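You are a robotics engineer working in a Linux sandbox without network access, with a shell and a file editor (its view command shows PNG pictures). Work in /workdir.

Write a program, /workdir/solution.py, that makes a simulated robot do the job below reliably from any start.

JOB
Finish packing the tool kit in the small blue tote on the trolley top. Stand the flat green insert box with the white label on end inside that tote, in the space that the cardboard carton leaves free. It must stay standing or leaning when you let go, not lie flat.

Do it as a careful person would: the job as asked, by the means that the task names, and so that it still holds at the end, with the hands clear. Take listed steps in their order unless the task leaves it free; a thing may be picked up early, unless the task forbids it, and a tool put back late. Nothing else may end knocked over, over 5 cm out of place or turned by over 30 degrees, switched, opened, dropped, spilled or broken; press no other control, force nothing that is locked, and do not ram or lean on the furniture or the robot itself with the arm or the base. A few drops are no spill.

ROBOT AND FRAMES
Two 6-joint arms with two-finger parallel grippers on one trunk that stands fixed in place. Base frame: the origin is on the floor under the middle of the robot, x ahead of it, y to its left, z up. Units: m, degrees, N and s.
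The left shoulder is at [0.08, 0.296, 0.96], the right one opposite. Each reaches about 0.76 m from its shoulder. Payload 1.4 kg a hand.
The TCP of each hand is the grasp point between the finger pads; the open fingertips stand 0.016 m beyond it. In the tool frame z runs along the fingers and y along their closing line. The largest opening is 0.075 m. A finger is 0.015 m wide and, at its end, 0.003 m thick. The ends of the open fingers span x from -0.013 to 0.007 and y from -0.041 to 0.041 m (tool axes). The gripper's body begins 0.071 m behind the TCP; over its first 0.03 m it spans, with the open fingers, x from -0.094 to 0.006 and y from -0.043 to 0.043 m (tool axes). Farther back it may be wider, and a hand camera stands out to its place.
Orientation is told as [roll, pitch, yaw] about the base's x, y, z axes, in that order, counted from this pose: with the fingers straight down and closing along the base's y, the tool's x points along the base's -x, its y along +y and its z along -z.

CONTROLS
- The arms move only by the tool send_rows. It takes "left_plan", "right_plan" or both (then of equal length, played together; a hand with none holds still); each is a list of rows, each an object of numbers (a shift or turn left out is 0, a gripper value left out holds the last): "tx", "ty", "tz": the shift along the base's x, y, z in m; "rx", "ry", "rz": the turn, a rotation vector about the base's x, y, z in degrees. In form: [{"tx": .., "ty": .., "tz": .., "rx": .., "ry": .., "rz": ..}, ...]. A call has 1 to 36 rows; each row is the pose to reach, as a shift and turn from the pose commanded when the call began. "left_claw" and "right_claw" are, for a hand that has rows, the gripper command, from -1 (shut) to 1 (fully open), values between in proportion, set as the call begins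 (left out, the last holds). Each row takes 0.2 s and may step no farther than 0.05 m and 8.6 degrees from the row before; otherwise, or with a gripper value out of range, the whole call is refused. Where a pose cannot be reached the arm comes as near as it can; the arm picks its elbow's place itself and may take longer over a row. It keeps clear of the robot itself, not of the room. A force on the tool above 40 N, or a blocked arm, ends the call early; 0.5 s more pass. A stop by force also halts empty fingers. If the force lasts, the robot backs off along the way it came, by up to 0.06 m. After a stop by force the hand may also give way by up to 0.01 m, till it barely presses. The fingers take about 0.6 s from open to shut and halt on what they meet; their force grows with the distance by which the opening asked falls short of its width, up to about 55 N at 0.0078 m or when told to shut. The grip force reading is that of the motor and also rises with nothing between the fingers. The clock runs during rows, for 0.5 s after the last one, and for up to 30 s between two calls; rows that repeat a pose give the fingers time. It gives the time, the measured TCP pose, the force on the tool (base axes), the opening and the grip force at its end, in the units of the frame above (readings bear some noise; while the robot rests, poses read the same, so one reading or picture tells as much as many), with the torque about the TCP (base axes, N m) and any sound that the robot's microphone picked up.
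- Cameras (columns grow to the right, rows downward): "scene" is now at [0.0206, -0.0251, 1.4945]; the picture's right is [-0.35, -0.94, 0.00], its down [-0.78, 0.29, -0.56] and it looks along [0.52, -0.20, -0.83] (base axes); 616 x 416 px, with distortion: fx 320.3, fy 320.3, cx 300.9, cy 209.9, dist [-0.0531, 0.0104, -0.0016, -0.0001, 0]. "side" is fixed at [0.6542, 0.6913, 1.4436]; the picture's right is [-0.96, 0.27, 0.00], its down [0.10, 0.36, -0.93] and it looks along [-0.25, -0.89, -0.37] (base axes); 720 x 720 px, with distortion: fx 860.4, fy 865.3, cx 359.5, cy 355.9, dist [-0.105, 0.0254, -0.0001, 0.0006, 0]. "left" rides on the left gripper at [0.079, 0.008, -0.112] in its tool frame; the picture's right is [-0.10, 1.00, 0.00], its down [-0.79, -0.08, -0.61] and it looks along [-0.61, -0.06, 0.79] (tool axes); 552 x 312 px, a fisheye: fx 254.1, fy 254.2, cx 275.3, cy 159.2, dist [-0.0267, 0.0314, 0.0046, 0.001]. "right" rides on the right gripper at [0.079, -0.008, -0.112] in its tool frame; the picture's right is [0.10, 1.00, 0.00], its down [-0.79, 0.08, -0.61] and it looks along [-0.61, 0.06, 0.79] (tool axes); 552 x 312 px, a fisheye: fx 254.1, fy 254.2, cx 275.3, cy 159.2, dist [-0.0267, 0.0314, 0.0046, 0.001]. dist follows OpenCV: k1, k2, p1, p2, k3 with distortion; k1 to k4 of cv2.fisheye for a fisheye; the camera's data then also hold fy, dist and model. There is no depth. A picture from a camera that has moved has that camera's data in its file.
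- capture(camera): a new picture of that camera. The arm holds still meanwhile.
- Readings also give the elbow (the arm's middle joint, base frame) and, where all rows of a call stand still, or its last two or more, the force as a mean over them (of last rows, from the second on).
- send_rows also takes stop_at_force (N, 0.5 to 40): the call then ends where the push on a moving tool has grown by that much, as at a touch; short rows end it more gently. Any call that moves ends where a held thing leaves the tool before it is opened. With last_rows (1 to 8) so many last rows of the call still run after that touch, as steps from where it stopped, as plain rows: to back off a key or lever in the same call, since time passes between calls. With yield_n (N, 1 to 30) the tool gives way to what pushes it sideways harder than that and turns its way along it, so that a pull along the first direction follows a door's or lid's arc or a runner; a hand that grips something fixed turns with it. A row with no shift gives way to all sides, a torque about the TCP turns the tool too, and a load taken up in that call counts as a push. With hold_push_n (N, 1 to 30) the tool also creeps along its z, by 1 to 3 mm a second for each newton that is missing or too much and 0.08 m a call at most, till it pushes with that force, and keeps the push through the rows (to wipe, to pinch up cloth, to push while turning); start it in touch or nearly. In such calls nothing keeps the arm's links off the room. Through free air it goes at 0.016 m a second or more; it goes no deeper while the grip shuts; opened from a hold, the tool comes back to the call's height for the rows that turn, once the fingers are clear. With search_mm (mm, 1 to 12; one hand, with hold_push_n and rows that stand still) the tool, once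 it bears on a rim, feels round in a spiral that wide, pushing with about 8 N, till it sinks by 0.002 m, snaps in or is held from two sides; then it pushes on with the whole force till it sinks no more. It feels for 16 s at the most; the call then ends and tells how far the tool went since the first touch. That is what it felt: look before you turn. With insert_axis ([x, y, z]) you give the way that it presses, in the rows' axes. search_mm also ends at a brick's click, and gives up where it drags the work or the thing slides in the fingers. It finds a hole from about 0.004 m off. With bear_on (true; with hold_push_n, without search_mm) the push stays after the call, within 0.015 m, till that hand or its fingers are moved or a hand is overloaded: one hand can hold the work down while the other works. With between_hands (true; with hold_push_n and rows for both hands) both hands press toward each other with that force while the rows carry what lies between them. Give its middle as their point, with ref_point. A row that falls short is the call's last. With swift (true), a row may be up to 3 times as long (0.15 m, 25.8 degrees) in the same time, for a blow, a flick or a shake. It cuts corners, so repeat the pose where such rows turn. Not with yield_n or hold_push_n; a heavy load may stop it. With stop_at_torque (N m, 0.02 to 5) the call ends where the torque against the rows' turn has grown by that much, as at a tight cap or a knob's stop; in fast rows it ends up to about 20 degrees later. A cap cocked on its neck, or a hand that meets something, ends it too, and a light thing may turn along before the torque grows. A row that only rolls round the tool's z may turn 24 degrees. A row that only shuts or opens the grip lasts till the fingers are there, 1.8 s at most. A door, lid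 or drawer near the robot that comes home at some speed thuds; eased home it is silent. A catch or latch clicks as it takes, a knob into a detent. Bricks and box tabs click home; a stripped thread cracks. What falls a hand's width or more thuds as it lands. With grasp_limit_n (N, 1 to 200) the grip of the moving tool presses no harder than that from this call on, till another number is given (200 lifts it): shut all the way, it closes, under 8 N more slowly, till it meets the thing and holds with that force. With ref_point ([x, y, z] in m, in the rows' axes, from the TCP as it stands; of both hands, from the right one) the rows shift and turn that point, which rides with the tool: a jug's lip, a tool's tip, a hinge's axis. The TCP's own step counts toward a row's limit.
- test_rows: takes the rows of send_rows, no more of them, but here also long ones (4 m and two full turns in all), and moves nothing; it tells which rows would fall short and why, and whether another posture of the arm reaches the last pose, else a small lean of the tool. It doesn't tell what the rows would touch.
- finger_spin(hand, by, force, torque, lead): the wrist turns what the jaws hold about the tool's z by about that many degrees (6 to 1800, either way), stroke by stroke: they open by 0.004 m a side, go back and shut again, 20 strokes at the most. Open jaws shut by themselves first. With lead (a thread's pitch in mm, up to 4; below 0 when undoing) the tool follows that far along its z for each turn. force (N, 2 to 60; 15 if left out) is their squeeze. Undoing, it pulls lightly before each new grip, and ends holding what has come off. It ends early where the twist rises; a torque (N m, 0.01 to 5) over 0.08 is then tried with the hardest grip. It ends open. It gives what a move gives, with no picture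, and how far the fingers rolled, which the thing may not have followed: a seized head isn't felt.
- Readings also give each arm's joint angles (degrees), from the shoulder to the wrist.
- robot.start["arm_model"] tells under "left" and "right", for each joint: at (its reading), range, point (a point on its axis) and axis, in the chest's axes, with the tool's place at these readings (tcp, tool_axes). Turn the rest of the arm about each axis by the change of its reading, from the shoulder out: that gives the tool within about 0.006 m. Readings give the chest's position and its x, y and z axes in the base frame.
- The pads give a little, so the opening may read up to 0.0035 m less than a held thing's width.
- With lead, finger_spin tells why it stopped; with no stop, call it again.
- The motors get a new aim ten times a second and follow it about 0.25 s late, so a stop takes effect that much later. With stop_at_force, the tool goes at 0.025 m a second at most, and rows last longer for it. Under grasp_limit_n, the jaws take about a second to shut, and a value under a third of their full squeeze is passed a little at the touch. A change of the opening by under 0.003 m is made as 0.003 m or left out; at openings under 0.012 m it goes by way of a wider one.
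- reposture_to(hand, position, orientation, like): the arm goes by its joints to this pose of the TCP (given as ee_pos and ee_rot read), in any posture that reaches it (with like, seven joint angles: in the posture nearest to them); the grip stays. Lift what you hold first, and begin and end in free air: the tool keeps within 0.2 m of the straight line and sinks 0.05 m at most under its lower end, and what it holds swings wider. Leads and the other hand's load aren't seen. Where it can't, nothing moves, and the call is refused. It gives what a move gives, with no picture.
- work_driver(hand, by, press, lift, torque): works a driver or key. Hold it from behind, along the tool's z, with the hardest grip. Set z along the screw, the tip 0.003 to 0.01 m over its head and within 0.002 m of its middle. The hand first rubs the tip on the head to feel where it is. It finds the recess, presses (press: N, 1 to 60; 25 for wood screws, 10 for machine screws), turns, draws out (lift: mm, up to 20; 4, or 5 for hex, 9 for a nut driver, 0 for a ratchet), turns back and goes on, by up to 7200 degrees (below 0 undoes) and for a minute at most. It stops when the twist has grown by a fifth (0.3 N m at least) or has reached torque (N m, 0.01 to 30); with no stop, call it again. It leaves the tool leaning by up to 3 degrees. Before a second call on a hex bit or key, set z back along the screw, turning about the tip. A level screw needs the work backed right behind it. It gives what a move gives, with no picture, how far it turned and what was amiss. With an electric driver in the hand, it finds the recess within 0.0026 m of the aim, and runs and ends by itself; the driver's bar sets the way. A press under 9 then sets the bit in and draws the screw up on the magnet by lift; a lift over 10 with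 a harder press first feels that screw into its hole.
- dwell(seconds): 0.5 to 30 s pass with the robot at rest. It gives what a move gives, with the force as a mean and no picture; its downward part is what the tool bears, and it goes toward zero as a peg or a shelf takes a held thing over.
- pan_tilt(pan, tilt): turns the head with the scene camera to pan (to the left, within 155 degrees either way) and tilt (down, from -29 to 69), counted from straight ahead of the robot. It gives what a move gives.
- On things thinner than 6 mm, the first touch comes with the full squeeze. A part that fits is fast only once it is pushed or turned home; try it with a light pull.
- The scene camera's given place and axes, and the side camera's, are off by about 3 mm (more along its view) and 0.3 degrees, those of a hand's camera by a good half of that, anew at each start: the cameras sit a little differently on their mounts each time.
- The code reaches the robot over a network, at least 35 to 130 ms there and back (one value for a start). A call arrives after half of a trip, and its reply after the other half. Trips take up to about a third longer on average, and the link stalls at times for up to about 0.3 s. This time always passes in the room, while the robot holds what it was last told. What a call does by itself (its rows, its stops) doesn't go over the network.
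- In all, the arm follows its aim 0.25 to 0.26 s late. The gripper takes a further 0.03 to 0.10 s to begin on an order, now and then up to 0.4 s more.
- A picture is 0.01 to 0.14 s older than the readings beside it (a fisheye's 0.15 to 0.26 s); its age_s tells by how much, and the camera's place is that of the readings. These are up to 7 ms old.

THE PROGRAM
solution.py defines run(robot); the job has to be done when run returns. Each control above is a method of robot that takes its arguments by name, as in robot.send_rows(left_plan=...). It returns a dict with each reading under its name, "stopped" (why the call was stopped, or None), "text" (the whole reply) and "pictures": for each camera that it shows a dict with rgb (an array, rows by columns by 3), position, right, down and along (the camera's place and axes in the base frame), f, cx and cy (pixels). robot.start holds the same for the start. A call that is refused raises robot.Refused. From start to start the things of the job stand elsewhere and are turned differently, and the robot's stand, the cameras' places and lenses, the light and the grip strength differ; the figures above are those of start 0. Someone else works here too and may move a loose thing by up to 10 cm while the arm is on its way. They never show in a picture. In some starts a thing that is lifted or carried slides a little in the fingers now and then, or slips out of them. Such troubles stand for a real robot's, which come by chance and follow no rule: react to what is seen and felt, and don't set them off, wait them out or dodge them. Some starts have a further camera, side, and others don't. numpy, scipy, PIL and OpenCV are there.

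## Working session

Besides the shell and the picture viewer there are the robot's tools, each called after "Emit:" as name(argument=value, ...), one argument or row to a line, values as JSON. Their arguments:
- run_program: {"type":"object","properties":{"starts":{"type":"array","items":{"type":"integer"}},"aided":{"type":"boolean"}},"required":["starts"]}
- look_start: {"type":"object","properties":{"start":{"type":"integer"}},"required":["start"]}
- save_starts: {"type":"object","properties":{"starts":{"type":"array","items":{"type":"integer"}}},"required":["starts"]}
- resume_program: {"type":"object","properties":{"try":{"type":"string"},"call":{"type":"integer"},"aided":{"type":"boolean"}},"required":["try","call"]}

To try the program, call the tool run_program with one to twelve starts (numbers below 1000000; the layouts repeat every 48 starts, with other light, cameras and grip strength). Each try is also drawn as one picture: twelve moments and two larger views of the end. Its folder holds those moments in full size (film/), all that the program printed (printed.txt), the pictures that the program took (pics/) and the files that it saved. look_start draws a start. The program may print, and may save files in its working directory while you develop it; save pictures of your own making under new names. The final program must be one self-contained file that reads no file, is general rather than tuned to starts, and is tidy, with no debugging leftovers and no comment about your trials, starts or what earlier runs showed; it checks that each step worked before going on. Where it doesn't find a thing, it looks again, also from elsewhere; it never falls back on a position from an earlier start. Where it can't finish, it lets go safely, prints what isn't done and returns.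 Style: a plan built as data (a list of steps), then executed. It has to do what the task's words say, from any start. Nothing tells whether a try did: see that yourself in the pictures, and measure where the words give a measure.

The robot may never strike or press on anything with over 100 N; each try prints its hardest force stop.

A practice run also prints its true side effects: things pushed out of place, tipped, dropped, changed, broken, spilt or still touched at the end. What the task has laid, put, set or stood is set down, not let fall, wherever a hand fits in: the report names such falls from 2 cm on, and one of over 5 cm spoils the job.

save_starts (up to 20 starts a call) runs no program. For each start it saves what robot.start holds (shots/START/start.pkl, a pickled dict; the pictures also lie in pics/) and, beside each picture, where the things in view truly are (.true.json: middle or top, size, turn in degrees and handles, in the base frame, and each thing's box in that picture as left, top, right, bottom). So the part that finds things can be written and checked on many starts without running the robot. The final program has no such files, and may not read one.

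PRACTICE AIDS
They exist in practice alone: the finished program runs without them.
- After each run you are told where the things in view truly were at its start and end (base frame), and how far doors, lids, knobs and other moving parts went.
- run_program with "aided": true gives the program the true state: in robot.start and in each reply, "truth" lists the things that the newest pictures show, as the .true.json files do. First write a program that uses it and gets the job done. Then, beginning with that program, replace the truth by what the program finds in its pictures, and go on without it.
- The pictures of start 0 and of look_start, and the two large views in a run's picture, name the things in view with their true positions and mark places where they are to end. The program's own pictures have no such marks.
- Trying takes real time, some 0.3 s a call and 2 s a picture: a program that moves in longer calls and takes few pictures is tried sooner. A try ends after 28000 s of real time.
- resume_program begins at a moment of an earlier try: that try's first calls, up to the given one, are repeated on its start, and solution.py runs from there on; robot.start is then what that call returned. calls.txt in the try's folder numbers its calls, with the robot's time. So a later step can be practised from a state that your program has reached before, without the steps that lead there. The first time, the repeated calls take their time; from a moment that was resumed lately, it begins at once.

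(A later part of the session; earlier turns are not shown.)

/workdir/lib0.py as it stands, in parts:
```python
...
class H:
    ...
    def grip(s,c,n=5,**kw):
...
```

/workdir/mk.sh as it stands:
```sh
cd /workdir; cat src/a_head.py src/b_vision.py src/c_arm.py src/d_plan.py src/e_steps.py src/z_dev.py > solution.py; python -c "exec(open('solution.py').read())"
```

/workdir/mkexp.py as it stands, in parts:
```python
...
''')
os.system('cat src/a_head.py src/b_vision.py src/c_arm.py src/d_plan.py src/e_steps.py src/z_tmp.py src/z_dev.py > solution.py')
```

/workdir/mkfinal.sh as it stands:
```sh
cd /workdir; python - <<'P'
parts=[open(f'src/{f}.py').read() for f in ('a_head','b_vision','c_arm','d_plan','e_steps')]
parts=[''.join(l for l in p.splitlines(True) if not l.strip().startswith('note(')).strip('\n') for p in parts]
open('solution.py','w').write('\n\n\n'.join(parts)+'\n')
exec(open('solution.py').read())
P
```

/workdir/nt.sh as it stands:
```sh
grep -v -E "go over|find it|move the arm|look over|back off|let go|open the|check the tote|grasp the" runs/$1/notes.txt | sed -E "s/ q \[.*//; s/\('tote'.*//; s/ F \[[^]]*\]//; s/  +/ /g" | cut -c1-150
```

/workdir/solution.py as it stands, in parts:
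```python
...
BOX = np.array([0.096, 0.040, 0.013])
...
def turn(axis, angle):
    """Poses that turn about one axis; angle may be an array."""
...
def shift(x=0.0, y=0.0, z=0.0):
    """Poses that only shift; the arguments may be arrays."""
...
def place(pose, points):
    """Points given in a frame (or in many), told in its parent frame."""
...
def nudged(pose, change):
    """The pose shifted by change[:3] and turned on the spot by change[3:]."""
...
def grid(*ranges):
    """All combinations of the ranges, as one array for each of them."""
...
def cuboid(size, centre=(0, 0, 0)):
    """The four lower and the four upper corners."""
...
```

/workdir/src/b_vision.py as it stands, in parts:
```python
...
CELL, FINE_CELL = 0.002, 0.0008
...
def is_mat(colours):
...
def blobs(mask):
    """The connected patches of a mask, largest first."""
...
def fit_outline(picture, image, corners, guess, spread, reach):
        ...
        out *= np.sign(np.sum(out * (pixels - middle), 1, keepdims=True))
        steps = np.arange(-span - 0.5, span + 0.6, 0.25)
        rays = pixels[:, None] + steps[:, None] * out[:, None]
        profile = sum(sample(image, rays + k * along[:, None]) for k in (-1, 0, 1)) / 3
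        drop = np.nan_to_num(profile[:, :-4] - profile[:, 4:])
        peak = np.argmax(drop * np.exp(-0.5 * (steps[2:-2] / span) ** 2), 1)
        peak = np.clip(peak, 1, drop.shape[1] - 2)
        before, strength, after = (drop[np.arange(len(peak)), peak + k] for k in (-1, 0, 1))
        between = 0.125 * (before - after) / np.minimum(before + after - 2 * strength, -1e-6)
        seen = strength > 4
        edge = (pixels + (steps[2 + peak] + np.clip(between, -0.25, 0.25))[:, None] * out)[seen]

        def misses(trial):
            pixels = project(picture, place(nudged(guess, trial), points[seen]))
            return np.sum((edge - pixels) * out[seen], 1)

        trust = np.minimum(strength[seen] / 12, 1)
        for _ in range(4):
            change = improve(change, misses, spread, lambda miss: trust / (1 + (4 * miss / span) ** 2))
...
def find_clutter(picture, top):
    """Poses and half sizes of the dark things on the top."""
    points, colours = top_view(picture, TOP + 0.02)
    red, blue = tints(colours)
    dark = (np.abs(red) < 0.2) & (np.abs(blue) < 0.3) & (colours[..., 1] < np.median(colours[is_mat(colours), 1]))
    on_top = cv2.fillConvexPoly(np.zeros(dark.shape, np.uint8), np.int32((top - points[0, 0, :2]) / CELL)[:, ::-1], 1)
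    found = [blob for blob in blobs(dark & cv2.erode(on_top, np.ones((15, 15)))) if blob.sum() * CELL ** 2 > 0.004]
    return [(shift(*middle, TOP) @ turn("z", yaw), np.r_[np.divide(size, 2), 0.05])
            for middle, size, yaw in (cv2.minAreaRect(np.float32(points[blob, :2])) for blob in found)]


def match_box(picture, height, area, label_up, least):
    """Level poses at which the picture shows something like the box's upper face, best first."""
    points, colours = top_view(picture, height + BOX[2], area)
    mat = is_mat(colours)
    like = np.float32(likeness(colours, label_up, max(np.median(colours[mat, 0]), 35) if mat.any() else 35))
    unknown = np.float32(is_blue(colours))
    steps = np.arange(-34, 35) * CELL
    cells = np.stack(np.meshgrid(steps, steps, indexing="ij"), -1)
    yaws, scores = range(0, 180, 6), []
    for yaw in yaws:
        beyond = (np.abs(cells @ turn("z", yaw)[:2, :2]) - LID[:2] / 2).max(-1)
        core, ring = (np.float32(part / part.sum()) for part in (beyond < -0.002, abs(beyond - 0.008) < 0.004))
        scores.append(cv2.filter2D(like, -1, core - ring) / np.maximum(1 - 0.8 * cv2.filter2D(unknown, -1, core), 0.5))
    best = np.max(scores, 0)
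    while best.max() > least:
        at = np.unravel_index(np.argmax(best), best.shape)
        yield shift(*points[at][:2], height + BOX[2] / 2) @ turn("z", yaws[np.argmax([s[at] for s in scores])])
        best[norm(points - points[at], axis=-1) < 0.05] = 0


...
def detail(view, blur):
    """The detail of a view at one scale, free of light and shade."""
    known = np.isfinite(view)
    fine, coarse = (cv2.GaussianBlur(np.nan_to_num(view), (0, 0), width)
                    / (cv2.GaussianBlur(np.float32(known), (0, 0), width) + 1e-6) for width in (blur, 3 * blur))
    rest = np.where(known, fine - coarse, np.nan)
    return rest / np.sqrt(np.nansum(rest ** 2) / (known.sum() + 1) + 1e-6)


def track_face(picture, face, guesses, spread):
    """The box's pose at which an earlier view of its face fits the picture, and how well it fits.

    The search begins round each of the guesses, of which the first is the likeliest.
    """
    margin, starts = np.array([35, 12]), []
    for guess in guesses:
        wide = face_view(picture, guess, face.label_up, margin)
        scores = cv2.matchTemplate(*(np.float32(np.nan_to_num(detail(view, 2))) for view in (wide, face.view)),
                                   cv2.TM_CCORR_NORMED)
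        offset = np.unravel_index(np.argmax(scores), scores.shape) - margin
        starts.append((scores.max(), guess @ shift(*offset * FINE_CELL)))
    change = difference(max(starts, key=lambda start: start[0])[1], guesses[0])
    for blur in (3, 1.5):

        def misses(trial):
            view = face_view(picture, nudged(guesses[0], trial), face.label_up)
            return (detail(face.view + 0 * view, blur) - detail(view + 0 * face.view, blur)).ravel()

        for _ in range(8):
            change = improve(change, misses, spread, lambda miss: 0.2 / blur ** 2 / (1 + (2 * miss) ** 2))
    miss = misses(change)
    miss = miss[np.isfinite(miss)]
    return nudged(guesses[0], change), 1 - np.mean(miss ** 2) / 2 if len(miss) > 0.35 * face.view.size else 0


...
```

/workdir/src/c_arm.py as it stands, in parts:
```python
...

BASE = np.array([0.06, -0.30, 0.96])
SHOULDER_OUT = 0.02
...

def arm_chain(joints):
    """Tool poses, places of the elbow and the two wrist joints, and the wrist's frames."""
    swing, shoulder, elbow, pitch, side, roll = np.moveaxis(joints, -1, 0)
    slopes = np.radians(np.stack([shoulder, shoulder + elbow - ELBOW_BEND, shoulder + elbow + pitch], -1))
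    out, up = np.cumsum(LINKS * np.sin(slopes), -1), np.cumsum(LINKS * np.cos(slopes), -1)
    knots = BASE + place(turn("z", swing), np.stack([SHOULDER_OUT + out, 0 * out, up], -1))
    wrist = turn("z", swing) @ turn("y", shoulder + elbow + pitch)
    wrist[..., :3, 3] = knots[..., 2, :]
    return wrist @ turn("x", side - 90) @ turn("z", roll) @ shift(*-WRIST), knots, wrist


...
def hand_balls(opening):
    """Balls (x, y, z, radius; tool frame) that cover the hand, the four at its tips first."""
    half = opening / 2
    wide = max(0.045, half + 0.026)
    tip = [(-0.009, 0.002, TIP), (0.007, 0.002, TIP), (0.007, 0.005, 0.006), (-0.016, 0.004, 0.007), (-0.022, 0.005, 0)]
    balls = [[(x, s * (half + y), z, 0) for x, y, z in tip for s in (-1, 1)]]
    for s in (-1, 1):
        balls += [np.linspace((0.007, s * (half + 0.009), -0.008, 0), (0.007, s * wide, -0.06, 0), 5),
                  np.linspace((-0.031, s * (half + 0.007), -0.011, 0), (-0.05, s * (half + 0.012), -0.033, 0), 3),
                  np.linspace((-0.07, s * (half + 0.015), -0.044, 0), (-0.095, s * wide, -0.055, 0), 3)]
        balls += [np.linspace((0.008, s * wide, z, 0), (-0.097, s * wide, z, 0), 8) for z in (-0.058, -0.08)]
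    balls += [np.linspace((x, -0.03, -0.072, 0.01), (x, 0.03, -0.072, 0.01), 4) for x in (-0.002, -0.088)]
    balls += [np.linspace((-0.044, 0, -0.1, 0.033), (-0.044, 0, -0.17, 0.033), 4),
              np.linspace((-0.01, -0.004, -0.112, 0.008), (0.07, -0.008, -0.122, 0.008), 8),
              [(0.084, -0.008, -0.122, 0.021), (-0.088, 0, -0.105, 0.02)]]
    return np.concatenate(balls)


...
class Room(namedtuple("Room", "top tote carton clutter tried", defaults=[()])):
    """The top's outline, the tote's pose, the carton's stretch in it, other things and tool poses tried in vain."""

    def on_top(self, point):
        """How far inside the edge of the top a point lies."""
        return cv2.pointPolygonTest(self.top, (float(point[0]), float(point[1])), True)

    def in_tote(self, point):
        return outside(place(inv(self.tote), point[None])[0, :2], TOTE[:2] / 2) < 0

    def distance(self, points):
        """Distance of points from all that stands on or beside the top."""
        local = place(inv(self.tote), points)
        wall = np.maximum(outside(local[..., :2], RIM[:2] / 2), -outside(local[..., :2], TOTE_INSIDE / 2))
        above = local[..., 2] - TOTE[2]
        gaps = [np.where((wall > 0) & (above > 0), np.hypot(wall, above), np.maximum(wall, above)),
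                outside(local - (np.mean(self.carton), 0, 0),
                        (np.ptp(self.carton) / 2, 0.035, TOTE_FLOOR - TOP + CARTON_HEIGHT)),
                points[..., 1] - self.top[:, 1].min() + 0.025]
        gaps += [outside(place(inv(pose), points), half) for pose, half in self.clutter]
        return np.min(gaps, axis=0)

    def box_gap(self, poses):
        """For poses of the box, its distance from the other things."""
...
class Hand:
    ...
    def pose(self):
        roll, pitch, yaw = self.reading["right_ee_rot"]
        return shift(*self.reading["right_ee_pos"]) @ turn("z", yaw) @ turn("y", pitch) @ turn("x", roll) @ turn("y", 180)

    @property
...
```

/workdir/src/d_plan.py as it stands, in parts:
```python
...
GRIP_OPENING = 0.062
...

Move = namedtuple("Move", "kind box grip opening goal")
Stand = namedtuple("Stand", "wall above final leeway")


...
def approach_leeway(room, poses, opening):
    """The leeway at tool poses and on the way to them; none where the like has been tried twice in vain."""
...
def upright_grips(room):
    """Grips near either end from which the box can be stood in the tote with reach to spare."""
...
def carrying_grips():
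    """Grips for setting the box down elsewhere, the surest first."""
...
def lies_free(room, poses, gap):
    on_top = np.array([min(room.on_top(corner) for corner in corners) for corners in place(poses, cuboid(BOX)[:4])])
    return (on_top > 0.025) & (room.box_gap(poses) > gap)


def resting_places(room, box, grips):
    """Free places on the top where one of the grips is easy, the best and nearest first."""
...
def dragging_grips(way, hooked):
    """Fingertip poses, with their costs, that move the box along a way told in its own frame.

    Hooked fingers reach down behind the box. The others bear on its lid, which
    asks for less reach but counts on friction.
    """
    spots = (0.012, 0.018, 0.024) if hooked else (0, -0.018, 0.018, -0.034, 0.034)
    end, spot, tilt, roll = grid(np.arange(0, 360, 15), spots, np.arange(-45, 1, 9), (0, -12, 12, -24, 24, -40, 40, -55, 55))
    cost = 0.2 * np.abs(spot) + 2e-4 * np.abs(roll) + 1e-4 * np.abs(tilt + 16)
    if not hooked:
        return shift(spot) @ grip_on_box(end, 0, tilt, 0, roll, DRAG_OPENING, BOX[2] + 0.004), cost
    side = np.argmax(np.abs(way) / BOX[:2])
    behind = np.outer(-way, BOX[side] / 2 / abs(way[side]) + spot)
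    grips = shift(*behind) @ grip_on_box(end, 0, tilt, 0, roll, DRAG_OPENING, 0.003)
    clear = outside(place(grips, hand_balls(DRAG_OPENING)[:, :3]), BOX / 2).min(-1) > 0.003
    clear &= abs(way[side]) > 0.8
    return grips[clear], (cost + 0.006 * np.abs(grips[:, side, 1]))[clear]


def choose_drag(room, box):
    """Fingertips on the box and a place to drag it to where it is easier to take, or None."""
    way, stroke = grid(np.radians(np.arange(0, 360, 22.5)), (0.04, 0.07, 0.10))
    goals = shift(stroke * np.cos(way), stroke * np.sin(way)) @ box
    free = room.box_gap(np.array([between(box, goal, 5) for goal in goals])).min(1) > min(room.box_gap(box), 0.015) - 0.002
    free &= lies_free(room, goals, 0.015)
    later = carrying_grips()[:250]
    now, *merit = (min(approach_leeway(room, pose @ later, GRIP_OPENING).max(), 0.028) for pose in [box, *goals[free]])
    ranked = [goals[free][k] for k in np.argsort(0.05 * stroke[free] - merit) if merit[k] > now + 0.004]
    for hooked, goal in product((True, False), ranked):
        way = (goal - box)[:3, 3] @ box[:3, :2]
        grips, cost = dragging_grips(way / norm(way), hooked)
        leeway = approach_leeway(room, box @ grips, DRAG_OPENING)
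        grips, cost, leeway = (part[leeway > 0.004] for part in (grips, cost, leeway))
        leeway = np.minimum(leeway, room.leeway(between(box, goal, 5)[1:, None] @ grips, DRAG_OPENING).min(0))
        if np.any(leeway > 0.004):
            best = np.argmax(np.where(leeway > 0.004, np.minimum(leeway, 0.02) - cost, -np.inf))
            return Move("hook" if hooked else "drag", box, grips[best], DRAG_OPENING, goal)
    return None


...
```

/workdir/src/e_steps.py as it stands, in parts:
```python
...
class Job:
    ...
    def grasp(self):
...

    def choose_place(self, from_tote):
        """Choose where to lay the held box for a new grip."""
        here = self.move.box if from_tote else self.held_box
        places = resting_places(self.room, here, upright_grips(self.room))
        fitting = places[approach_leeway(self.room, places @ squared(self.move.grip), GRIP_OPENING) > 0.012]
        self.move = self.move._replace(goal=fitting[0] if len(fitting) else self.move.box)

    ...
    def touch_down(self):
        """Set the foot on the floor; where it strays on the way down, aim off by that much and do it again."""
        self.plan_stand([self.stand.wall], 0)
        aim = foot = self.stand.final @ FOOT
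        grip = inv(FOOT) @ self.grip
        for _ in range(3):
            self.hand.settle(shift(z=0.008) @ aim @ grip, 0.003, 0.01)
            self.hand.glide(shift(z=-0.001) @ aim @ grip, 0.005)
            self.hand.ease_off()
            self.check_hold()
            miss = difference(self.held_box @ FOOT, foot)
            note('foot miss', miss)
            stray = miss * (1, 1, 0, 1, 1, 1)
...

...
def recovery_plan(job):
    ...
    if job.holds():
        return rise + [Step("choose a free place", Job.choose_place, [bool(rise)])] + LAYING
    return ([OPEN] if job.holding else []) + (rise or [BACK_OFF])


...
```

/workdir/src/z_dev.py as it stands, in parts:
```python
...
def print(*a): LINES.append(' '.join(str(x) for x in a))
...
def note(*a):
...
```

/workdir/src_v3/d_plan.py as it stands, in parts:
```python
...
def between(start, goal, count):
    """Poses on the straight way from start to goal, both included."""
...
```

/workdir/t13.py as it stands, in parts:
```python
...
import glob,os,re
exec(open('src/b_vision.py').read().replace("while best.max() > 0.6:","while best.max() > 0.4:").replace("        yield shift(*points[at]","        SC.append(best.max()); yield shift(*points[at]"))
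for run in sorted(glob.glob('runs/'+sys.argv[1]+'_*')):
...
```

```bash
cd /workdir && python - <<'E'
def sub(p,pairs):
    s=open(p).read()
    for a,b in pairs:
        assert a in s,(p,a)
        s=s.replace(a,b)
    open(p,'w').write(s)
sub('src/e_steps.py',[
('''    def choose_place(self, from_tote):
        """Choose where to lay the held box for a new grip."""
        here = self.move.box if from_tote else self.held_box
        places = resting_places(self.room, here, upright_grips(self.room))
''','''    def choose_place(self):
        """Choose where to lay the held box for a new grip."""
        places = resting_places(self.room, self.move.box, upright_grips(self.room))
'''),
('Job.choose_place, [bool(rise)])]','Job.choose_place)]'),
('"""Set the foot on the floor; where it strays on the way down, aim off by that much and do it again."""','"""Set the foot on the floor; where it strays on the way down, aim off and do it again."""'),
])
sub('src/b_vision.py',[
('''    dark = (np.abs(red) < 0.2) & (np.abs(blue) < 0.3) & (colours[..., 1] < np.median(colours[is_mat(colours), 1]))
    on_top = cv2.fillConvexPoly(np.zeros(dark.shape, np.uint8), np.int32((top - points[0, 0, :2]) / CELL)[:, ::-1], 1)
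    found = [blob for blob in blobs(dark & cv2.erode(on_top, np.ones((15, 15)))) if blob.sum() * CELL ** 2 > 0.004]
''','''    grey = (np.abs(red) < 0.2) & (np.abs(blue) < 0.3)
    dark = grey & (colours[..., 1] < np.median(colours[is_mat(colours), 1]))
    corners = np.int32((top - points[0, 0, :2]) / CELL)[:, ::-1]
    on_top = cv2.erode(cv2.fillConvexPoly(np.zeros(dark.shape, np.uint8), corners, 1), np.ones((15, 15)))
    found = [blob for blob in blobs(dark & on_top) if blob.sum() * CELL ** 2 > 0.004]
'''),
('''        core, ring = (np.float32(part / part.sum()) for part in (beyond < -0.002, abs(beyond - 0.008) < 0.004))
        scores.append(cv2.filter2D(like, -1, core - ring) / np.maximum(1 - 0.8 * cv2.filter2D(unknown, -1, core), 0.5))
''','''        parts = beyond < -0.002, abs(beyond - 0.008) < 0.004
        core, ring = (np.float32(part / part.sum()) for part in parts)
        in_sight = np.maximum(1 - 0.8 * cv2.filter2D(unknown, -1, core), 0.5)
        scores.append(cv2.filter2D(like, -1, core - ring) / in_sight)
'''),
('''        yield shift(*points[at][:2], height + BOX[2] / 2) @ turn("z", yaws[np.argmax([s[at] for s in scores])])
''','''        yaw = yaws[np.argmax([score[at] for score in scores])]
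        yield shift(*points[at][:2], height + BOX[2] / 2) @ turn("z", yaw)
'''),
('''                    / (cv2.GaussianBlur(np.float32(known), (0, 0), width) + 1e-6) for width in (blur, 3 * blur))
''','''                    / (cv2.GaussianBlur(np.float32(known), (0, 0), width) + 1e-6)
                    for width in (blur, 3 * blur))
'''),
('''        scores = cv2.matchTemplate(*(np.float32(np.nan_to_num(detail(view, 2))) for view in (wide, face.view)),
                                   cv2.TM_CCORR_NORMED)
''','''        image, template = (np.float32(np.nan_to_num(detail(view, 2))) for view in (wide, face.view))
        scores = cv2.matchTemplate(image, template, cv2.TM_CCORR_NORMED)
'''),
('''    return nudged(guesses[0], change), 1 - np.mean(miss ** 2) / 2 if len(miss) > 0.35 * face.view.size else 0
''','''    fit = 1 - np.mean(miss ** 2) / 2 if len(miss) > 0.35 * face.view.size else 0
    return nudged(guesses[0], change), fit
'''),
])
sub('src/c_arm.py',[
('''    tip = [(-0.009, 0.002, TIP), (0.007, 0.002, TIP), (0.007, 0.005, 0.006), (-0.016, 0.004, 0.007), (-0.022, 0.005, 0)]
''','''    tip = [(-0.009, 0.002, TIP), (0.007, 0.002, TIP),
           (0.007, 0.005, 0.006), (-0.016, 0.004, 0.007), (-0.022, 0.005, 0)]
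'''),
('''                  np.linspace((-0.031, s * (half + 0.007), -0.011, 0), (-0.05, s * (half + 0.012), -0.033, 0), 3),
''','''                  np.linspace((-0.031, s * (half + 0.007), -0.011, 0),
                              (-0.05, s * (half + 0.012), -0.033, 0), 3),
'''),
('''    """The top's outline, the tote's pose, the carton's stretch in it, other things and tool poses tried in vain."""
''','''    """The top's outline, the tote's pose, the carton's stretch in it and the other things on the top.

    tried lists the tool poses that were reached for since the last grasp.
    """
'''),
('''        return shift(*self.reading["right_ee_pos"]) @ turn("z", yaw) @ turn("y", pitch) @ turn("x", roll) @ turn("y", 180)
''','''        attitude = turn("z", yaw) @ turn("y", pitch) @ turn("x", roll) @ turn("y", 180)
        return shift(*self.reading["right_ee_pos"]) @ attitude
'''),
('''"""Distance of points from all that stands on or beside the top."""''','''"""Distance of points from the tote, the carton, the top's right side and the other things."""'''),
])
sub('src/d_plan.py',[
('''    on_top = np.array([min(room.on_top(corner) for corner in corners) for corners in place(poses, cuboid(BOX)[:4])])
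''','''    """Whether boxes at these poses lie well on the top and by a gap away from all else."""
    on_top = np.array([min(map(room.on_top, corners)) for corners in place(poses, cuboid(BOX)[:4])])
'''),
('''    end, spot, tilt, roll = grid(np.arange(0, 360, 15), spots, np.arange(-45, 1, 9), (0, -12, 12, -24, 24, -40, 40, -55, 55))
''','''    end, spot, tilt, roll = grid(np.arange(0, 360, 15), spots, np.arange(-45, 1, 9),
                                 (0, -12, 12, -24, 24, -40, 40, -55, 55))
'''),
('''    free = room.box_gap(np.array([between(box, goal, 5) for goal in goals])).min(1) > min(room.box_gap(box), 0.015) - 0.002
    free &= lies_free(room, goals, 0.015)
    later = carrying_grips()[:250]
    now, *merit = (min(approach_leeway(room, pose @ later, GRIP_OPENING).max(), 0.028) for pose in [box, *goals[free]])
''','''    gaps = room.box_gap(np.array([between(box, goal, 5) for goal in goals])).min(1)
    free = (gaps > min(room.box_gap(box), 0.015) - 0.002) & lies_free(room, goals, 0.015)
    later = carrying_grips()[:250]
    now, *merit = (min(approach_leeway(room, pose @ later, GRIP_OPENING).max(), 0.028)
                   for pose in [box, *goals[free]])
'''),
('''Move = namedtuple("Move", "kind box grip opening goal")
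Stand = namedtuple("Stand", "wall above final leeway")
''','''# A move takes the box at a pose with a grip (the tool's pose in the box's frame) to a goal on the top.
Move = namedtuple("Move", "kind box grip opening goal")
# A stand leans the box on one wall of the tote, coming from a pose above it.
Stand = namedtuple("Stand", "wall above final leeway")
'''),
])
s=open('src/c_arm.py').read()
a=s.index('BASE = np.array'); b=s.index('def arm_chain')
s=s[:a]+'''# The right arm: its shoulder, its links, the wrist in the tool's frame and the joints' ranges.
BASE = np.array([0.06, -0.30, 0.96])
SHOULDER_OUT = 0.02
LINKS = np.array([0.264, 0.2523, 0.074])
ELBOW_BEND = 13.76
LEAST_ELBOW = 32
WRIST = np.array([-0.044, 0.0, -0.1663])
JOINT_RANGE = np.array([[-148, -88, 2, -88, 2, -118], [173, 118, 175, 88, 178, 118]])
TIP = 0.016
FULL_OPENING = 0.075

# The joints are soft. Friction alone keeps the command less than FREE_PUSH below the tool.
FREE_PUSH, LIGHT_PUSH = 0.012, 0.005

BOX_POINTS = grid(np.linspace(-0.5, 0.5, 9), (-0.5, 0.5), (-0.5, 0.5)).T * BOX


'''+s[b:]
open('src/c_arm.py','w').write(s)
E
sh mkfinal.sh; awk 'length>110{print FILENAME": "FNR": "length": "$0}' solution.py; wc -l solution.py; grep -n "note\|truth\|open(\|pickle" solution.py
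python - <<'E'
# names defined but never used, names used but never defined
import ast,builtins
src=open('/workdir/solution.py').read(); t=ast.parse(src)
used={n.id for n in ast.walk(t) if isinstance(n,ast.Name) and isinstance(n.ctx,ast.Load)}|{n.attr for n in ast.walk(t) if isinstance(n,ast.Attribute)}
defs={n.name for n in ast.walk(t) if isinstance(n,(ast.FunctionDef,ast.ClassDef))}|{n.id for n in ast.walk(t) if isinstance(n,ast.Name) and isinstance(n.ctx,ast.Store)}
args={a.arg for n in ast.walk(t) if isinstance(n,ast.arguments) for a in n.args+[x for x in (n.vararg,n.kwarg) if x]}
imps={a.asname or a.name for n in ast.walk(t) if isinstance(n,(ast.Import,ast.ImportFrom)) for a in n.names}
print('unused',sorted(defs-used))
print('undefined',sorted({n.id for n in ast.walk(t) if isinstance(n,ast.Name) and isinstance(n.ctx,ast.Load)}-defs-args-imps-set(dir(builtins))))
for f in ast.walk(t):
    if isinstance(f,ast.FunctionDef):
        st={n.id for n in ast.walk(f) if isinstance(n,ast.Name) and isinstance(n.ctx,ast.Store)}|{a.arg for a in f.args.args}
        top={n.name for n in t.body if isinstance(n,(ast.FunctionDef,ast.ClassDef))}|imps
        if st&top: print('shadow',f.name,st&top)
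E
```

```text
1248 solution.py
unused ['_', '__init__', 'run']
undefined ['trouble']
shadow fit_outline {'between'}
```

```bash
cd /workdir && sed -i 's/        between = 0.125 \* (before - after)/        rest = 0.125 * (before - after)/; s/np.clip(between, -0.25, 0.25)/np.clip(rest, -0.25, 0.25)/' src/b_vision.py && grep -n "rest = 0.125\|clip(rest" src/b_vision.py && sh mk.sh && echo built
```

```text
153:        rest = 0.125 * (before - after) / np.minimum(before + after - 2 * strength, -1e-6)
155:        edge = (pixels + (steps[2 + peak] + np.clip(rest, -0.25, 0.25))[:, None] * out)[seen]
built
```

Emit:
run_program(
  starts=[152,154,156,157,158,159,160,162,163,194,203,209],
  aided=true,
)

```text
start 152: the program ran to its end; ended at 85 s after 57 calls; force stops 0; side effects: none; picture: runs/022_start152/film.png
truly, at the start (base frame, m): carbide insert box middle [0.666, -0.35, 0.906], turned 37.0 degrees; small parts tote middle [0.55, -0.081, 0.95], turned -90.0 degrees; circlips carton middle [0.55, -0.136, 0.925], turned -90.0 degrees; hand tap middle [0.429, -0.198, 0.526], turned 60.0 degrees; ring gauge middle [0.45, 0.285, 0.528], turned -90.0 degrees; steel bush middle [0.5, -0.305, 0.54], turned -90.0 degrees; flange nut middle [0.43, 0.085, 0.528], turned -90.0 degrees; hand tap middle [0.498, 0.153, 0.524], turned 40.0 degrees
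truly, at the end (base frame, m): carbide insert box middle [0.595, -0.035, 0.953], turned 179.0 degrees; small parts tote middle [0.55, -0.081, 0.95], turned -90.0 degrees; ring gauge middle [0.45, 0.285, 0.528], turned -90.0 degrees; flange nut middle [0.43, 0.085, 0.528], turned -90.0 degrees; hand tap middle [0.498, 0.153, 0.524], turned 40.0 degrees; circlips carton middle [0.55, -0.136, 0.925], turned -90.0 degrees
carry stand The job is done

start 154: the program ran to its end; ended at 111 s after 79 calls; force stops 0; side effects: none; picture: runs/022_start154/film.png
truly, at the start (base frame, m): carbide insert box middle [0.46, -0.315, 0.906], turned -62.0 degrees; small parts tote middle [0.55, -0.081, 0.95], turned -90.0 degrees; circlips carton middle [0.55, -0.136, 0.925], turned -90.0 degrees; hand tap middle [0.429, -0.198, 0.526], turned 60.0 degrees; ring gauge middle [0.45, 0.285, 0.528], turned -90.0 degrees; steel bush middle [0.5, -0.305, 0.54], turned -90.0 degrees; flange nut middle [0.43, 0.085, 0.528], turned -90.0 degrees; hand tap middle [0.498, 0.153, 0.524], turned 40.0 degrees
truly, at the end (base frame, m): carbide insert box middle [0.596, -0.033, 0.953], turned 180.0 degrees; small parts tote middle [0.55, -0.081, 0.95], turned -90.0 degrees; ring gauge middle [0.45, 0.285, 0.528], turned -90.0 degrees; flange nut middle [0.43, 0.085, 0.528], turned -90.0 degrees; hand tap middle [0.498, 0.153, 0.524], turned 40.0 degrees; circlips carton middle [0.55, -0.136, 0.925], turned -90.0 degrees
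stand !check_the_grip_a stand The job is done

start 156: the program ran to its end; ended at 87 s after 64 calls; force stops 0; side effects: none; picture: runs/022_start156/film.png
truly, at the start (base frame, m): carbide insert box middle [0.597, -0.222, 0.906], turned -129.0 degrees; small parts tote middle [0.5, -0.031, 0.95], turned -90.0 degrees; circlips carton middle [0.5, -0.086, 0.925], turned -90.0 degrees; twist drill middle [0.806, -0.185, 0.94], turned -104.0 degrees; gauge case middle [0.8, -0.15, 0.917], turned -90.0 degrees
truly, at the end (base frame, m): carbide insert box middle [0.546, 0.02, 0.953], turned 0.0 degrees; small parts tote middle [0.5, -0.031, 0.95], turned -90.0 degrees; circlips carton middle [0.5, -0.086, 0.925], turned -90.0 degrees
carry stand The job is done

start 157: the program ran to its end; ended at 73 s after 50 calls; force stops 0; side effects: none; picture: runs/022_start157/film.png
truly, at the start (base frame, m): carbide insert box middle [0.499, -0.389, 0.906], turned -121.0 degrees; small parts tote middle [0.55, -0.081, 0.95], turned -90.0 degrees; circlips carton middle [0.55, -0.136, 0.925], turned -90.0 degrees; hand tap middle [0.429, -0.198, 0.526], turned 60.0 degrees; ring gauge middle [0.45, 0.285, 0.528], turned -90.0 degrees; steel bush middle [0.5, -0.305, 0.54], turned -90.0 degrees; flange nut middle [0.43, 0.085, 0.528], turned -90.0 degrees; hand tap middle [0.498, 0.153, 0.524], turned 40.0 degrees
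truly, at the end (base frame, m): carbide insert box middle [0.596, -0.032, 0.953], turned 0.0 degrees; small parts tote middle [0.55, -0.081, 0.95], turned -90.0 degrees; ring gauge middle [0.45, 0.285, 0.528], turned -90.0 degrees; circlips carton middle [0.55, -0.136, 0.925], turned -90.0 degrees; flange nut middle [0.43, 0.085, 0.528], turned -90.0 degrees; hand tap middle [0.498, 0.153, 0.524], turned 40.0 degrees
carry stand The job is done

start 158: the program ran to its end; ended at 82 s after 60 calls; force stops 0; side effects: none; picture: runs/022_start158/film.png
truly, at the start (base frame, m): carbide insert box middle [0.549, -0.353, 0.906], turned 14.0 degrees; small parts tote middle [0.55, -0.031, 0.95], turned -90.0 degrees; circlips carton middle [0.55, -0.086, 0.925], turned -90.0 degrees; hand tap middle [0.429, -0.148, 0.526], turned 60.0 degrees; ring gauge middle [0.45, 0.335, 0.528], turned -90.0 degrees; flange nut middle [0.43, 0.135, 0.528], turned -90.0 degrees; steel bush middle [0.5, -0.255, 0.54], turned -90.0 degrees; hand tap middle [0.498, 0.203, 0.524], turned 40.0 degrees
truly, at the end (base frame, m): carbide insert box middle [0.594, -0.019, 0.952], turned 180.0 degrees; small parts tote middle [0.55, -0.031, 0.95], turned -90.0 degrees; ring gauge middle [0.45, 0.335, 0.528], turned -90.0 degrees; flange nut middle [0.43, 0.135, 0.528], turned -90.0 degrees; hand tap middle [0.498, 0.203, 0.524], turned 40.0 degrees; circlips carton middle [0.55, -0.086, 0.925], turned -90.0 degrees
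carry stand The job is done

start 159: the program ran to its end; ended at 77 s after 55 calls; force stops 0; side effects: none; picture: runs/022_start159/film.png
truly, at the start (base frame, m): carbide insert box middle [0.504, -0.27, 0.906], turned -42.0 degrees; small parts tote middle [0.6, -0.031, 0.95], turned -90.0 degrees; circlips carton middle [0.6, -0.086, 0.925], turned -90.0 degrees; ring gauge middle [0.5, 0.335, 0.528], turned -90.0 degrees; steel bush middle [0.55, -0.255, 0.54], turned -90.0 degrees; hand tap middle [0.479, -0.148, 0.526], turned 60.0 degrees; flange nut middle [0.48, 0.135, 0.528], turned -90.0 degrees; hand tap middle [0.548, 0.203, 0.524], turned 40.0 degrees
truly, at the end (base frame, m): carbide insert box middle [0.645, 0.01, 0.953], turned -180.0 degrees; small parts tote middle [0.6, -0.031, 0.95], turned -90.0 degrees; ring gauge middle [0.5, 0.335, 0.528], turned -90.0 degrees; flange nut middle [0.48, 0.135, 0.528], turned -90.0 degrees; hand tap middle [0.548, 0.203, 0.524], turned 40.0 degrees
carry stand The job is done

start 160: the program ran to its end; ended at 100 s after 81 calls; force stops 0; side effects: none; picture: runs/022_start160/film.png
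truly, at the start (base frame, m): carbide insert box middle [0.473, -0.294, 0.906], turned -90.0 degrees; small parts tote middle [0.5, -0.081, 0.95], turned -90.0 degrees; drawing middle [0.712, 0.26, 0.9], its own corners [[0.542, 0.197, 0.9], [0.829, 0.121, 0.901], [0.882, 0.324, 0.9], [0.595, 0.4, 0.899]], 100% lying open; circlips carton middle [0.5, -0.136, 0.925], turned -90.0 degrees
truly, at the end (base frame, m): carbide insert box middle [0.546, -0.036, 0.953], turned -180.0 degrees; small parts tote middle [0.5, -0.081, 0.95], turned -90.0 degrees; circlips carton middle [0.5, -0.136, 0.925], turned -90.0 degrees; drawing middle [0.712, 0.26, 0.9], its own corners [[0.542, 0.197, 0.9], [0.829, 0.121, 0.901], [0.882, 0.324, 0.9], [0.595, 0.4, 0.899]], 100% lying open
carry stand !close_in_on_it:_ stand The job is done

start 162: the program ran to its end; ended at 84 s after 69 calls; force stops 0; side effects: none; picture: runs/022_start162/film.png
truly, at the start (base frame, m): carbide insert box middle [0.467, -0.277, 0.906], turned 131.0 degrees; small parts tote middle [0.55, -0.081, 0.95], turned -90.0 degrees; circlips carton middle [0.55, -0.136, 0.925], turned -90.0 degrees; hand tap middle [0.429, -0.198, 0.526], turned 60.0 degrees; ring gauge middle [0.45, 0.285, 0.528], turned -90.0 degrees; steel bush middle [0.5, -0.305, 0.54], turned -90.0 degrees; flange nut middle [0.43, 0.085, 0.528], turned -90.0 degrees; hand tap middle [0.498, 0.153, 0.524], turned 40.0 degrees
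truly, at the end (base frame, m): carbide insert box middle [0.597, -0.037, 0.953], turned 0.0 degrees; small parts tote middle [0.55, -0.081, 0.95], turned -90.0 degrees; ring gauge middle [0.45, 0.285, 0.528], turned -90.0 degrees; flange nut middle [0.43, 0.085, 0.528], turned -90.0 degrees; circlips carton middle [0.55, -0.136, 0.925], turned -90.0 degrees; hand tap middle [0.498, 0.153, 0.524], turned 40.0 degrees
carry stand The job is done

start 163: the program ran to its end; ended at 77 s after 56 calls; force stops 0; side effects: none; picture: runs/022_start163/film.png
truly, at the start (base frame, m): carbide insert box middle [0.575, -0.402, 0.906], turned 131.0 degrees; small parts tote middle [0.6, -0.081, 0.95], turned -90.0 degrees; circlips carton middle [0.6, -0.136, 0.925], turned -90.0 degrees; ring gauge middle [0.5, 0.285, 0.528], turned -90.0 degrees; hand tap middle [0.479, -0.198, 0.526], turned 60.0 degrees; steel bush middle [0.55, -0.305, 0.54], turned -90.0 degrees
truly, at the end (base frame, m): carbide insert box middle [0.645, -0.066, 0.953], turned 0.0 degrees; small parts tote middle [0.6, -0.081, 0.95], turned -90.0 degrees; ring gauge middle [0.5, 0.285, 0.528], turned -90.0 degrees
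carry stand The job is done

start 194: the program ran to its end; ended at 82 s after 55 calls; force stops 0; side effects: none; picture: runs/022_start194/film.png
truly, at the start (base frame, m): carbide insert box middle [0.585, -0.386, 0.906], turned 178.0 degrees; small parts tote middle [0.6, -0.031, 0.95], turned -90.0 degrees; circlips carton middle [0.6, -0.086, 0.925], turned -90.0 degrees; ring gauge middle [0.5, 0.335, 0.528], turned -90.0 degrees; steel bush middle [0.55, -0.255, 0.54], turned -90.0 degrees; hand tap middle [0.479, -0.148, 0.526], turned 60.0 degrees; flange nut middle [0.48, 0.135, 0.528], turned -90.0 degrees; hand tap middle [0.548, 0.203, 0.524], turned 40.0 degrees
truly, at the end (base frame, m): carbide insert box middle [0.646, -0.003, 0.953], turned 0.0 degrees; small parts tote middle [0.6, -0.031, 0.95], turned -90.0 degrees; ring gauge middle [0.5, 0.335, 0.528], turned -90.0 degrees; flange nut middle [0.48, 0.135, 0.528], turned -90.0 degrees; hand tap middle [0.548, 0.203, 0.524], turned 40.0 degrees
carry stand The job is done

start 203: the program ran to its end; ended at 130 s after 93 calls; force stops 0; side effects: none; picture: runs/022_start203/film.png
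truly, at the start (base frame, m): carbide insert box middle [0.528, -0.18, 0.906], turned -178.0 degrees; small parts tote middle [0.5, -0.031, 0.95], turned -90.0 degrees; circlips carton middle [0.5, -0.086, 0.925], turned -90.0 degrees; twist drill middle [0.806, -0.185, 0.94], turned -104.0 degrees; gauge case middle [0.8, -0.15, 0.917], turned -90.0 degrees
truly, at the end (base frame, m): carbide insert box middle [0.546, 0.009, 0.953], turned 2.0 degrees; small parts tote middle [0.5, -0.031, 0.95], turned -90.0 degrees; circlips carton middle [0.5, -0.086, 0.925], turned -90.0 degrees
hook carry SLIP !carry_the_box_to carry !close_in_on_it:_ carry stand The job is done

start 209: the program ran to its end; ended at 123 s after 81 calls; force stops 0; side effects: none; picture: runs/022_start209/film.png
truly, at the start (base frame, m): carbide insert box middle [0.668, -0.201, 0.906], turned 115.0 degrees; small parts tote middle [0.55, -0.031, 0.95], turned -90.0 degrees; circlips carton middle [0.55, -0.086, 0.925], turned -90.0 degrees; hand tap middle [0.429, -0.148, 0.526], turned 60.0 degrees; ring gauge middle [0.45, 0.335, 0.528], turned -90.0 degrees; flange nut middle [0.43, 0.135, 0.528], turned -90.0 degrees; steel bush middle [0.5, -0.255, 0.54], turned -90.0 degrees; hand tap middle [0.498, 0.203, 0.524], turned 40.0 degrees
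truly, at the end (base frame, m): carbide insert box middle [0.596, 0.016, 0.953], turned 1.0 degrees; small parts tote middle [0.55, -0.031, 0.95], turned -90.0 degrees; ring gauge middle [0.45, 0.335, 0.528], turned -90.0 degrees; flange nut middle [0.43, 0.135, 0.528], turned -90.0 degrees; hand tap middle [0.498, 0.203, 0.524], turned 40.0 degrees; circlips carton middle [0.55, -0.086, 0.925], turned -90.0 degrees
drag hook carry stand The job is done
```

```bash
cd /workdir; python rel.py 022; for s in 158 163; do echo == $s; sh nt.sh 022_start$s | tail -22; done; echo == 154; sh nt.sh 022_start154 | sed -n 8,32p
```

```text
022_start152   wall 28/29 side 47/45 z 1/0 lean 16/15 yaw -2 end 17 tote [0.55, -0.081]
022_start154   wall 30/29 side 50/48 z 1/1 lean 17/15 yaw 2 end 17 tote [0.55, -0.081]
022_start156   wall 28/29 side 51/50 z -0/0 lean 16/17 yaw -1 end 17 tote [0.5, -0.031]
022_start157   wall 30/29 side 50/49 z -1/0 lean 16/14 yaw 0 end 17 tote [0.55, -0.081]
022_start158   wall 29/32 side 9/11 z -6/0 lean 16/15 yaw -1 end 19 tote [0.55, -0.031]
022_start159   wall 31/30 side 39/41 z -3/0 lean 16/16 yaw 0 end 18 tote [0.6, -0.031]
022_start160   wall 30/29 side 45/45 z 0/0 lean 17/16 yaw -1 end 17 tote [0.5, -0.081]
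022_start162   wall 29/27 side 45/44 z -1/0 lean 17/15 yaw 0 end 16 tote [0.55, -0.081]
022_start163   wall 31/32 side 16/15 z 0/0 lean 16/15 yaw 1 end 18 tote [0.6, -0.081]
022_start194   wall 29/28 side 27/28 z 1/0 lean 15/15 yaw -2 end 16 tote [0.6, -0.031]
022_start203   wall 27/27 side 42/40 z 0/0 lean 15/12 yaw -2 end 16 tote [0.5, -0.031]
022_start209   wall 30/29 side 46/46 z 0/0 lean 16/14 yaw -1 end 17 tote [0.55, -0.031]
== 158
 46 check tote 0.561 [ 0.0006 0.0005 -0. -0.0002 0.0007 0.2059]
 46 stand 270.0 0.001 [ 0.005 -0.033] 74.5
 [48 right] ('box', [0.567, -0.028, 1.025], -138.0, 84, [0.975, 1.075]) 
 48 held 0.988 [-0.0001 0.0003 0.0002 0.3125 0.2788 0.2105] [0.0472 0.0013 0.0136] 0.95
 48 tote 0.851 [ 0.0051 0.0154 0.0087 4.4013 -2.6149 -3.6917]
48 dip its foot into the tote: t 64.5 [0.558, -0.0194, 1.0811] [-0.8, -54.9, 1.0] w 0.0396 16.9
 48 stand 270.0 0.003 [ 0.01 -0.036] 74.5
 [50 right] ('box', [0.578, -0.021, 1.004], -177.0, 83, [0.955, 1.053]) 
 50 held 0.99 [-0.0001 0.0002 -0.0005 -0.0279 -0.3511 0.0334] [0.0469 0.0011 0.0129] 0.952
 50 tote 0.889 [-0.0012 -0.0002 -0.001 0.109 0.2343 0.3378]
50 lower it further: t 65.9 [0.5699, -0.0151, 1.0606] [7.3, -53.5, -8.6] w 0.0396 16.0
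 50 stand 270.0 0.002 [ 0.01 -0.036] 74.5
 53 foot miss [ 0.0019 -0.0003 -0.0056 -0.346 0.2047 -0.0663]
 53 down [ 0.0093 -0.0377 -0.0007] 74.32
 [54 right] ('box', [0.591, -0.02, 0.953], 179.0, 75, [0.905, 1.001]) 
54 set its foot on the floor: t 70.0 [0.5931, -0.0118, 1.0059] [6.4, -47.2, -7.2] w 0.0396 16.6
55 let it lean on the wall: t 71.7 [0.5927, -0.0117, 1.0131] [7.5, -47.7, -7.9] w 0.0537 0.1
56 draw the fingers back: t 73.2 [0.5672, -0.0132, 1.0217] [6.4, -45.9, -6.9] w 0.0537 0.0
57 rise out of the tote: t 75.8 [0.5756, 0.0129, 1.1153] [-2.9, -68.4, 4.7] w 0.0537 0.0
 [60 scene] ('box', [0.594, -0.019, 0.952], 180.0, 71, [0.905, 1.0]) 
60 find the box and a move for it: t 80.5 [0.2778, -0.3228, 1.1969] [0.3, -49.6, -6.6] w 0.0537 0.0
The job is done: the insert box stands on end in the tote.
== 163
 36 check tote 0.669 [ 0.0007 0.0004 -0. -0.0004 0.0006 0.2801]
 36 stand 270.0 0.005 [ 0.015 -0.036] 74.5
 [40 right] ('box', [0.608, -0.061, 1.022], 8.0, 84, [0.974, 1.071]) 
 40 held 0.984 [-0.0001 0.0001 -0.0001 0.147 0.2179 0.1197] [0.0388 0.0016 0.0153] 0.996
 40 tote 0.867 [ 0.0127 -0.0043 0.0056 0.3264 -0.834 0.3251]
40 dip its foot into the tote: t 56.7 [0.602, -0.0611, 1.0676] [-1.7, -58.6, 1.7] w 0.0397 16.5
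 40 stand 270.0 0.003 [ 0.015 -0.036] 74.5
 [43 right] ('box', [0.634, -0.066, 1.001], 2.0, 82, [0.953, 1.05]) 
 43 held 0.986 [ 0.0003 -0.0008 0.0005 0.1718 0.3456 0.0177] [0.0392 0.0023 0.0159] 0.996
 43 tote 0.886 [-0.0013 -0.0012 -0.0018 -0.3156 0.2299 0.0247]
43 lower it further: t 59.4 [0.6297, -0.0663, 1.0466] [-0.6, -56.6, 1.4] w 0.0397 16.8
 43 stand 270.0 0.004 [ 0.015 -0.036] 74.5
 49 foot miss [-0. 0.0005 0.0003 0.114 0.0446 -0.0689]
 49 down [ 0.0155 -0.036 0.0053] 74.456
 [50 right] ('box', [0.641, -0.066, 0.953], 1.0, 75, [0.905, 1.001]) 
50 set its foot on the floor: t 65.2 [0.6414, -0.066, 0.9994] [-0.6, -51.3, 1.4] w 0.0397 17.0
51 let it lean on the wall: t 67.6 [0.6411, -0.0655, 0.9984] [-0.6, -51.2, 1.4] w 0.0536 0.1
52 draw the fingers back: t 69.1 [0.6157, -0.0677, 1.0226] [-1.0, -51.4, 1.7] w 0.0536 0.0
53 rise out of the tote: t 71.7 [0.6043, -0.0383, 1.1145] [-4.9, -67.9, 3.7] w 0.0536 0.1
 [56 scene] ('box', [0.645, -0.066, 0.953], 0.0, 72, [0.905, 1.0]) 
56 find the box and a move for it: t 76.0 [0.277, -0.323, 1.1974] [0.6, -50.1, -7.1] w 0.0536 0.1
The job is done: the insert box stands on end in the tote.
== 154
 17 miss 0.965 [0.0009 0.0003 0.0023] [ 0.0099 0.006 -0.008 1.1982 -0.1214 2.5234]
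 23 miss 0.967 [ 0.0017 -0.0002 0.002 ] [ 0.01 0.0051 -0.0078 1.3237 -0.0931 2.3821]
23 bring the fingers round it: t 26.1 [0.447, -0.2783, 0.9142] [-0.7, 23.9, 121.7] w 0.0619 0.0
26 lift it: t 31.7 [0.4436, -0.277, 0.9304] [-0.1, 21.8, 121.8] w 0.0397 16.0
 [27 right] ('box', [0.459, -0.312, 0.921], -61.0, 2, [0.913, 0.929]) 
 27 held 0.957 [ 0.0013 -0.0027 -0.0002 0.0292 3.5577 -1.1067] [0.0397 0.0021 0.0165] 0.991
27 check the grip: t 31.7 [0.4436, -0.277, 0.9304] [-0.1, 21.8, 121.8] w 0.0397 16.0
 27 stand 270.0 0.009 [ 0.045 -0.036] 73.0
28 tip it upright over the tote: t 38.7 [0.5717, -0.0411, 1.1227] [1.0, -63.0, -2.2] w 0.0397 16.4
 [29 right] ('box', [0.583, -0.037, 1.085], 35.0, 94, [1.036, 1.135]) 
 29 held 0.975 [-0.002 0.0005 0.0049 -0.171 -6.0345 0.9697] [0.0417 0.0022 0.0176] 1.0
Trouble: could not check the grip again: the box has slid to the fingertips
 31 False False
32 rise out of the tote: t 40.1 [0.5717, -0.0411, 1.1228] [1.0, -63.0, -2.2] w 0.0397 15.6
32 choose a free place: t 40.1 [0.5717, -0.0411, 1.1228] [1.0, -63.0, -2.2] w 0.0397 15.6
 32 low way None
33 carry the box to a free place: t 48.0 [0.4007, -0.2301, 0.9392] [-1.1, 25.8, 119.0] w 0.0397 16.4
35 set it down: t 50.3 [0.3973, -0.2356, 0.9155] [0.2, 27.5, 119.8] w 0.0397 16.0
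 [40 scene] ('box', [0.414, -0.277, 0.906], -64.0, 0, [0.9, 0.913]) 
 40 MOVE stand True [ 0.412 -0.2786] 116.554 [0.0362 0. 0.0126] [-0.3256 0. -0.9455] False
40 find the box and a move for it: t 59.3 [0.2808, -0.3233, 1.1861] [-1.2, -47.8, -5.6] w 0.0615 0.1
 42 sight 1.0 [ 0.0061 0.0071 -0.007 0.9244 0.5292 3.7103]
 44 miss 0.953 [-0.0074 0.0016 0.0216] [ 0.0084 0.0073 -0.0066 1.202 0.501 3.6283]
44 close in on it: t 69.0 [0.4048, -0.2477, 0.9347] [-0.1, 18.4, 119.9] w 0.0615 0.0
 50 miss 0.969 [-0.0003 -0.0001 0.0024] [ 0.009 0.0069 -0.0077 1.0908 0.4192 3.4943]
```

View /workdir/runs/022_start163/film.png

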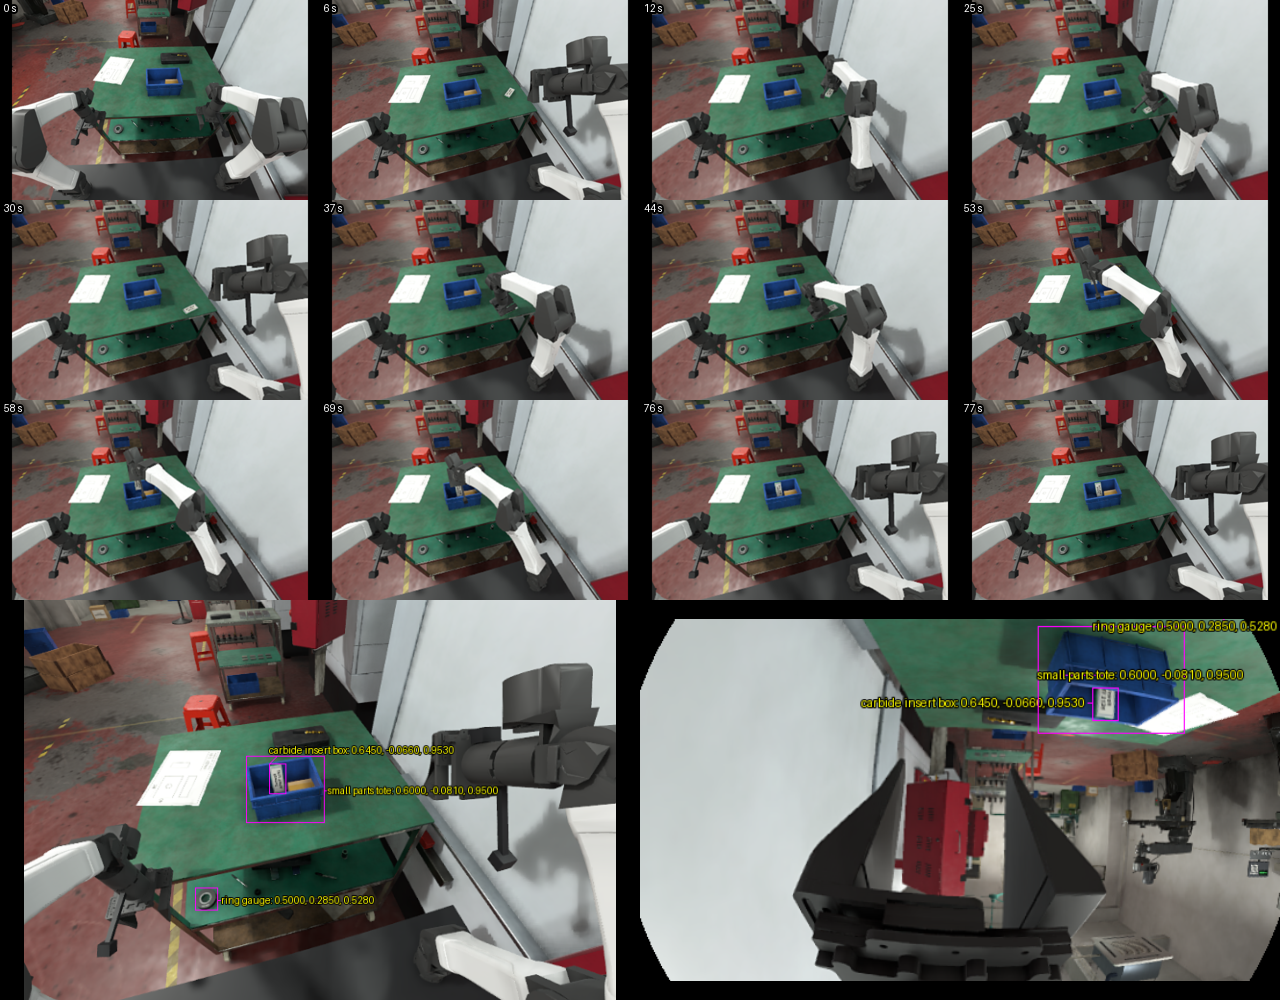

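```bash
cd /workdir && sh mkfinal.sh && grep -c "note(" solution.py; grep -n "truth\|pickle\|open(" solution.py; wc -l solution.py; md5sum solution.py
```

```text
0
1248 solution.py
d86081b2b6a0389ebdb301bc82f42fd6  solution.py
```

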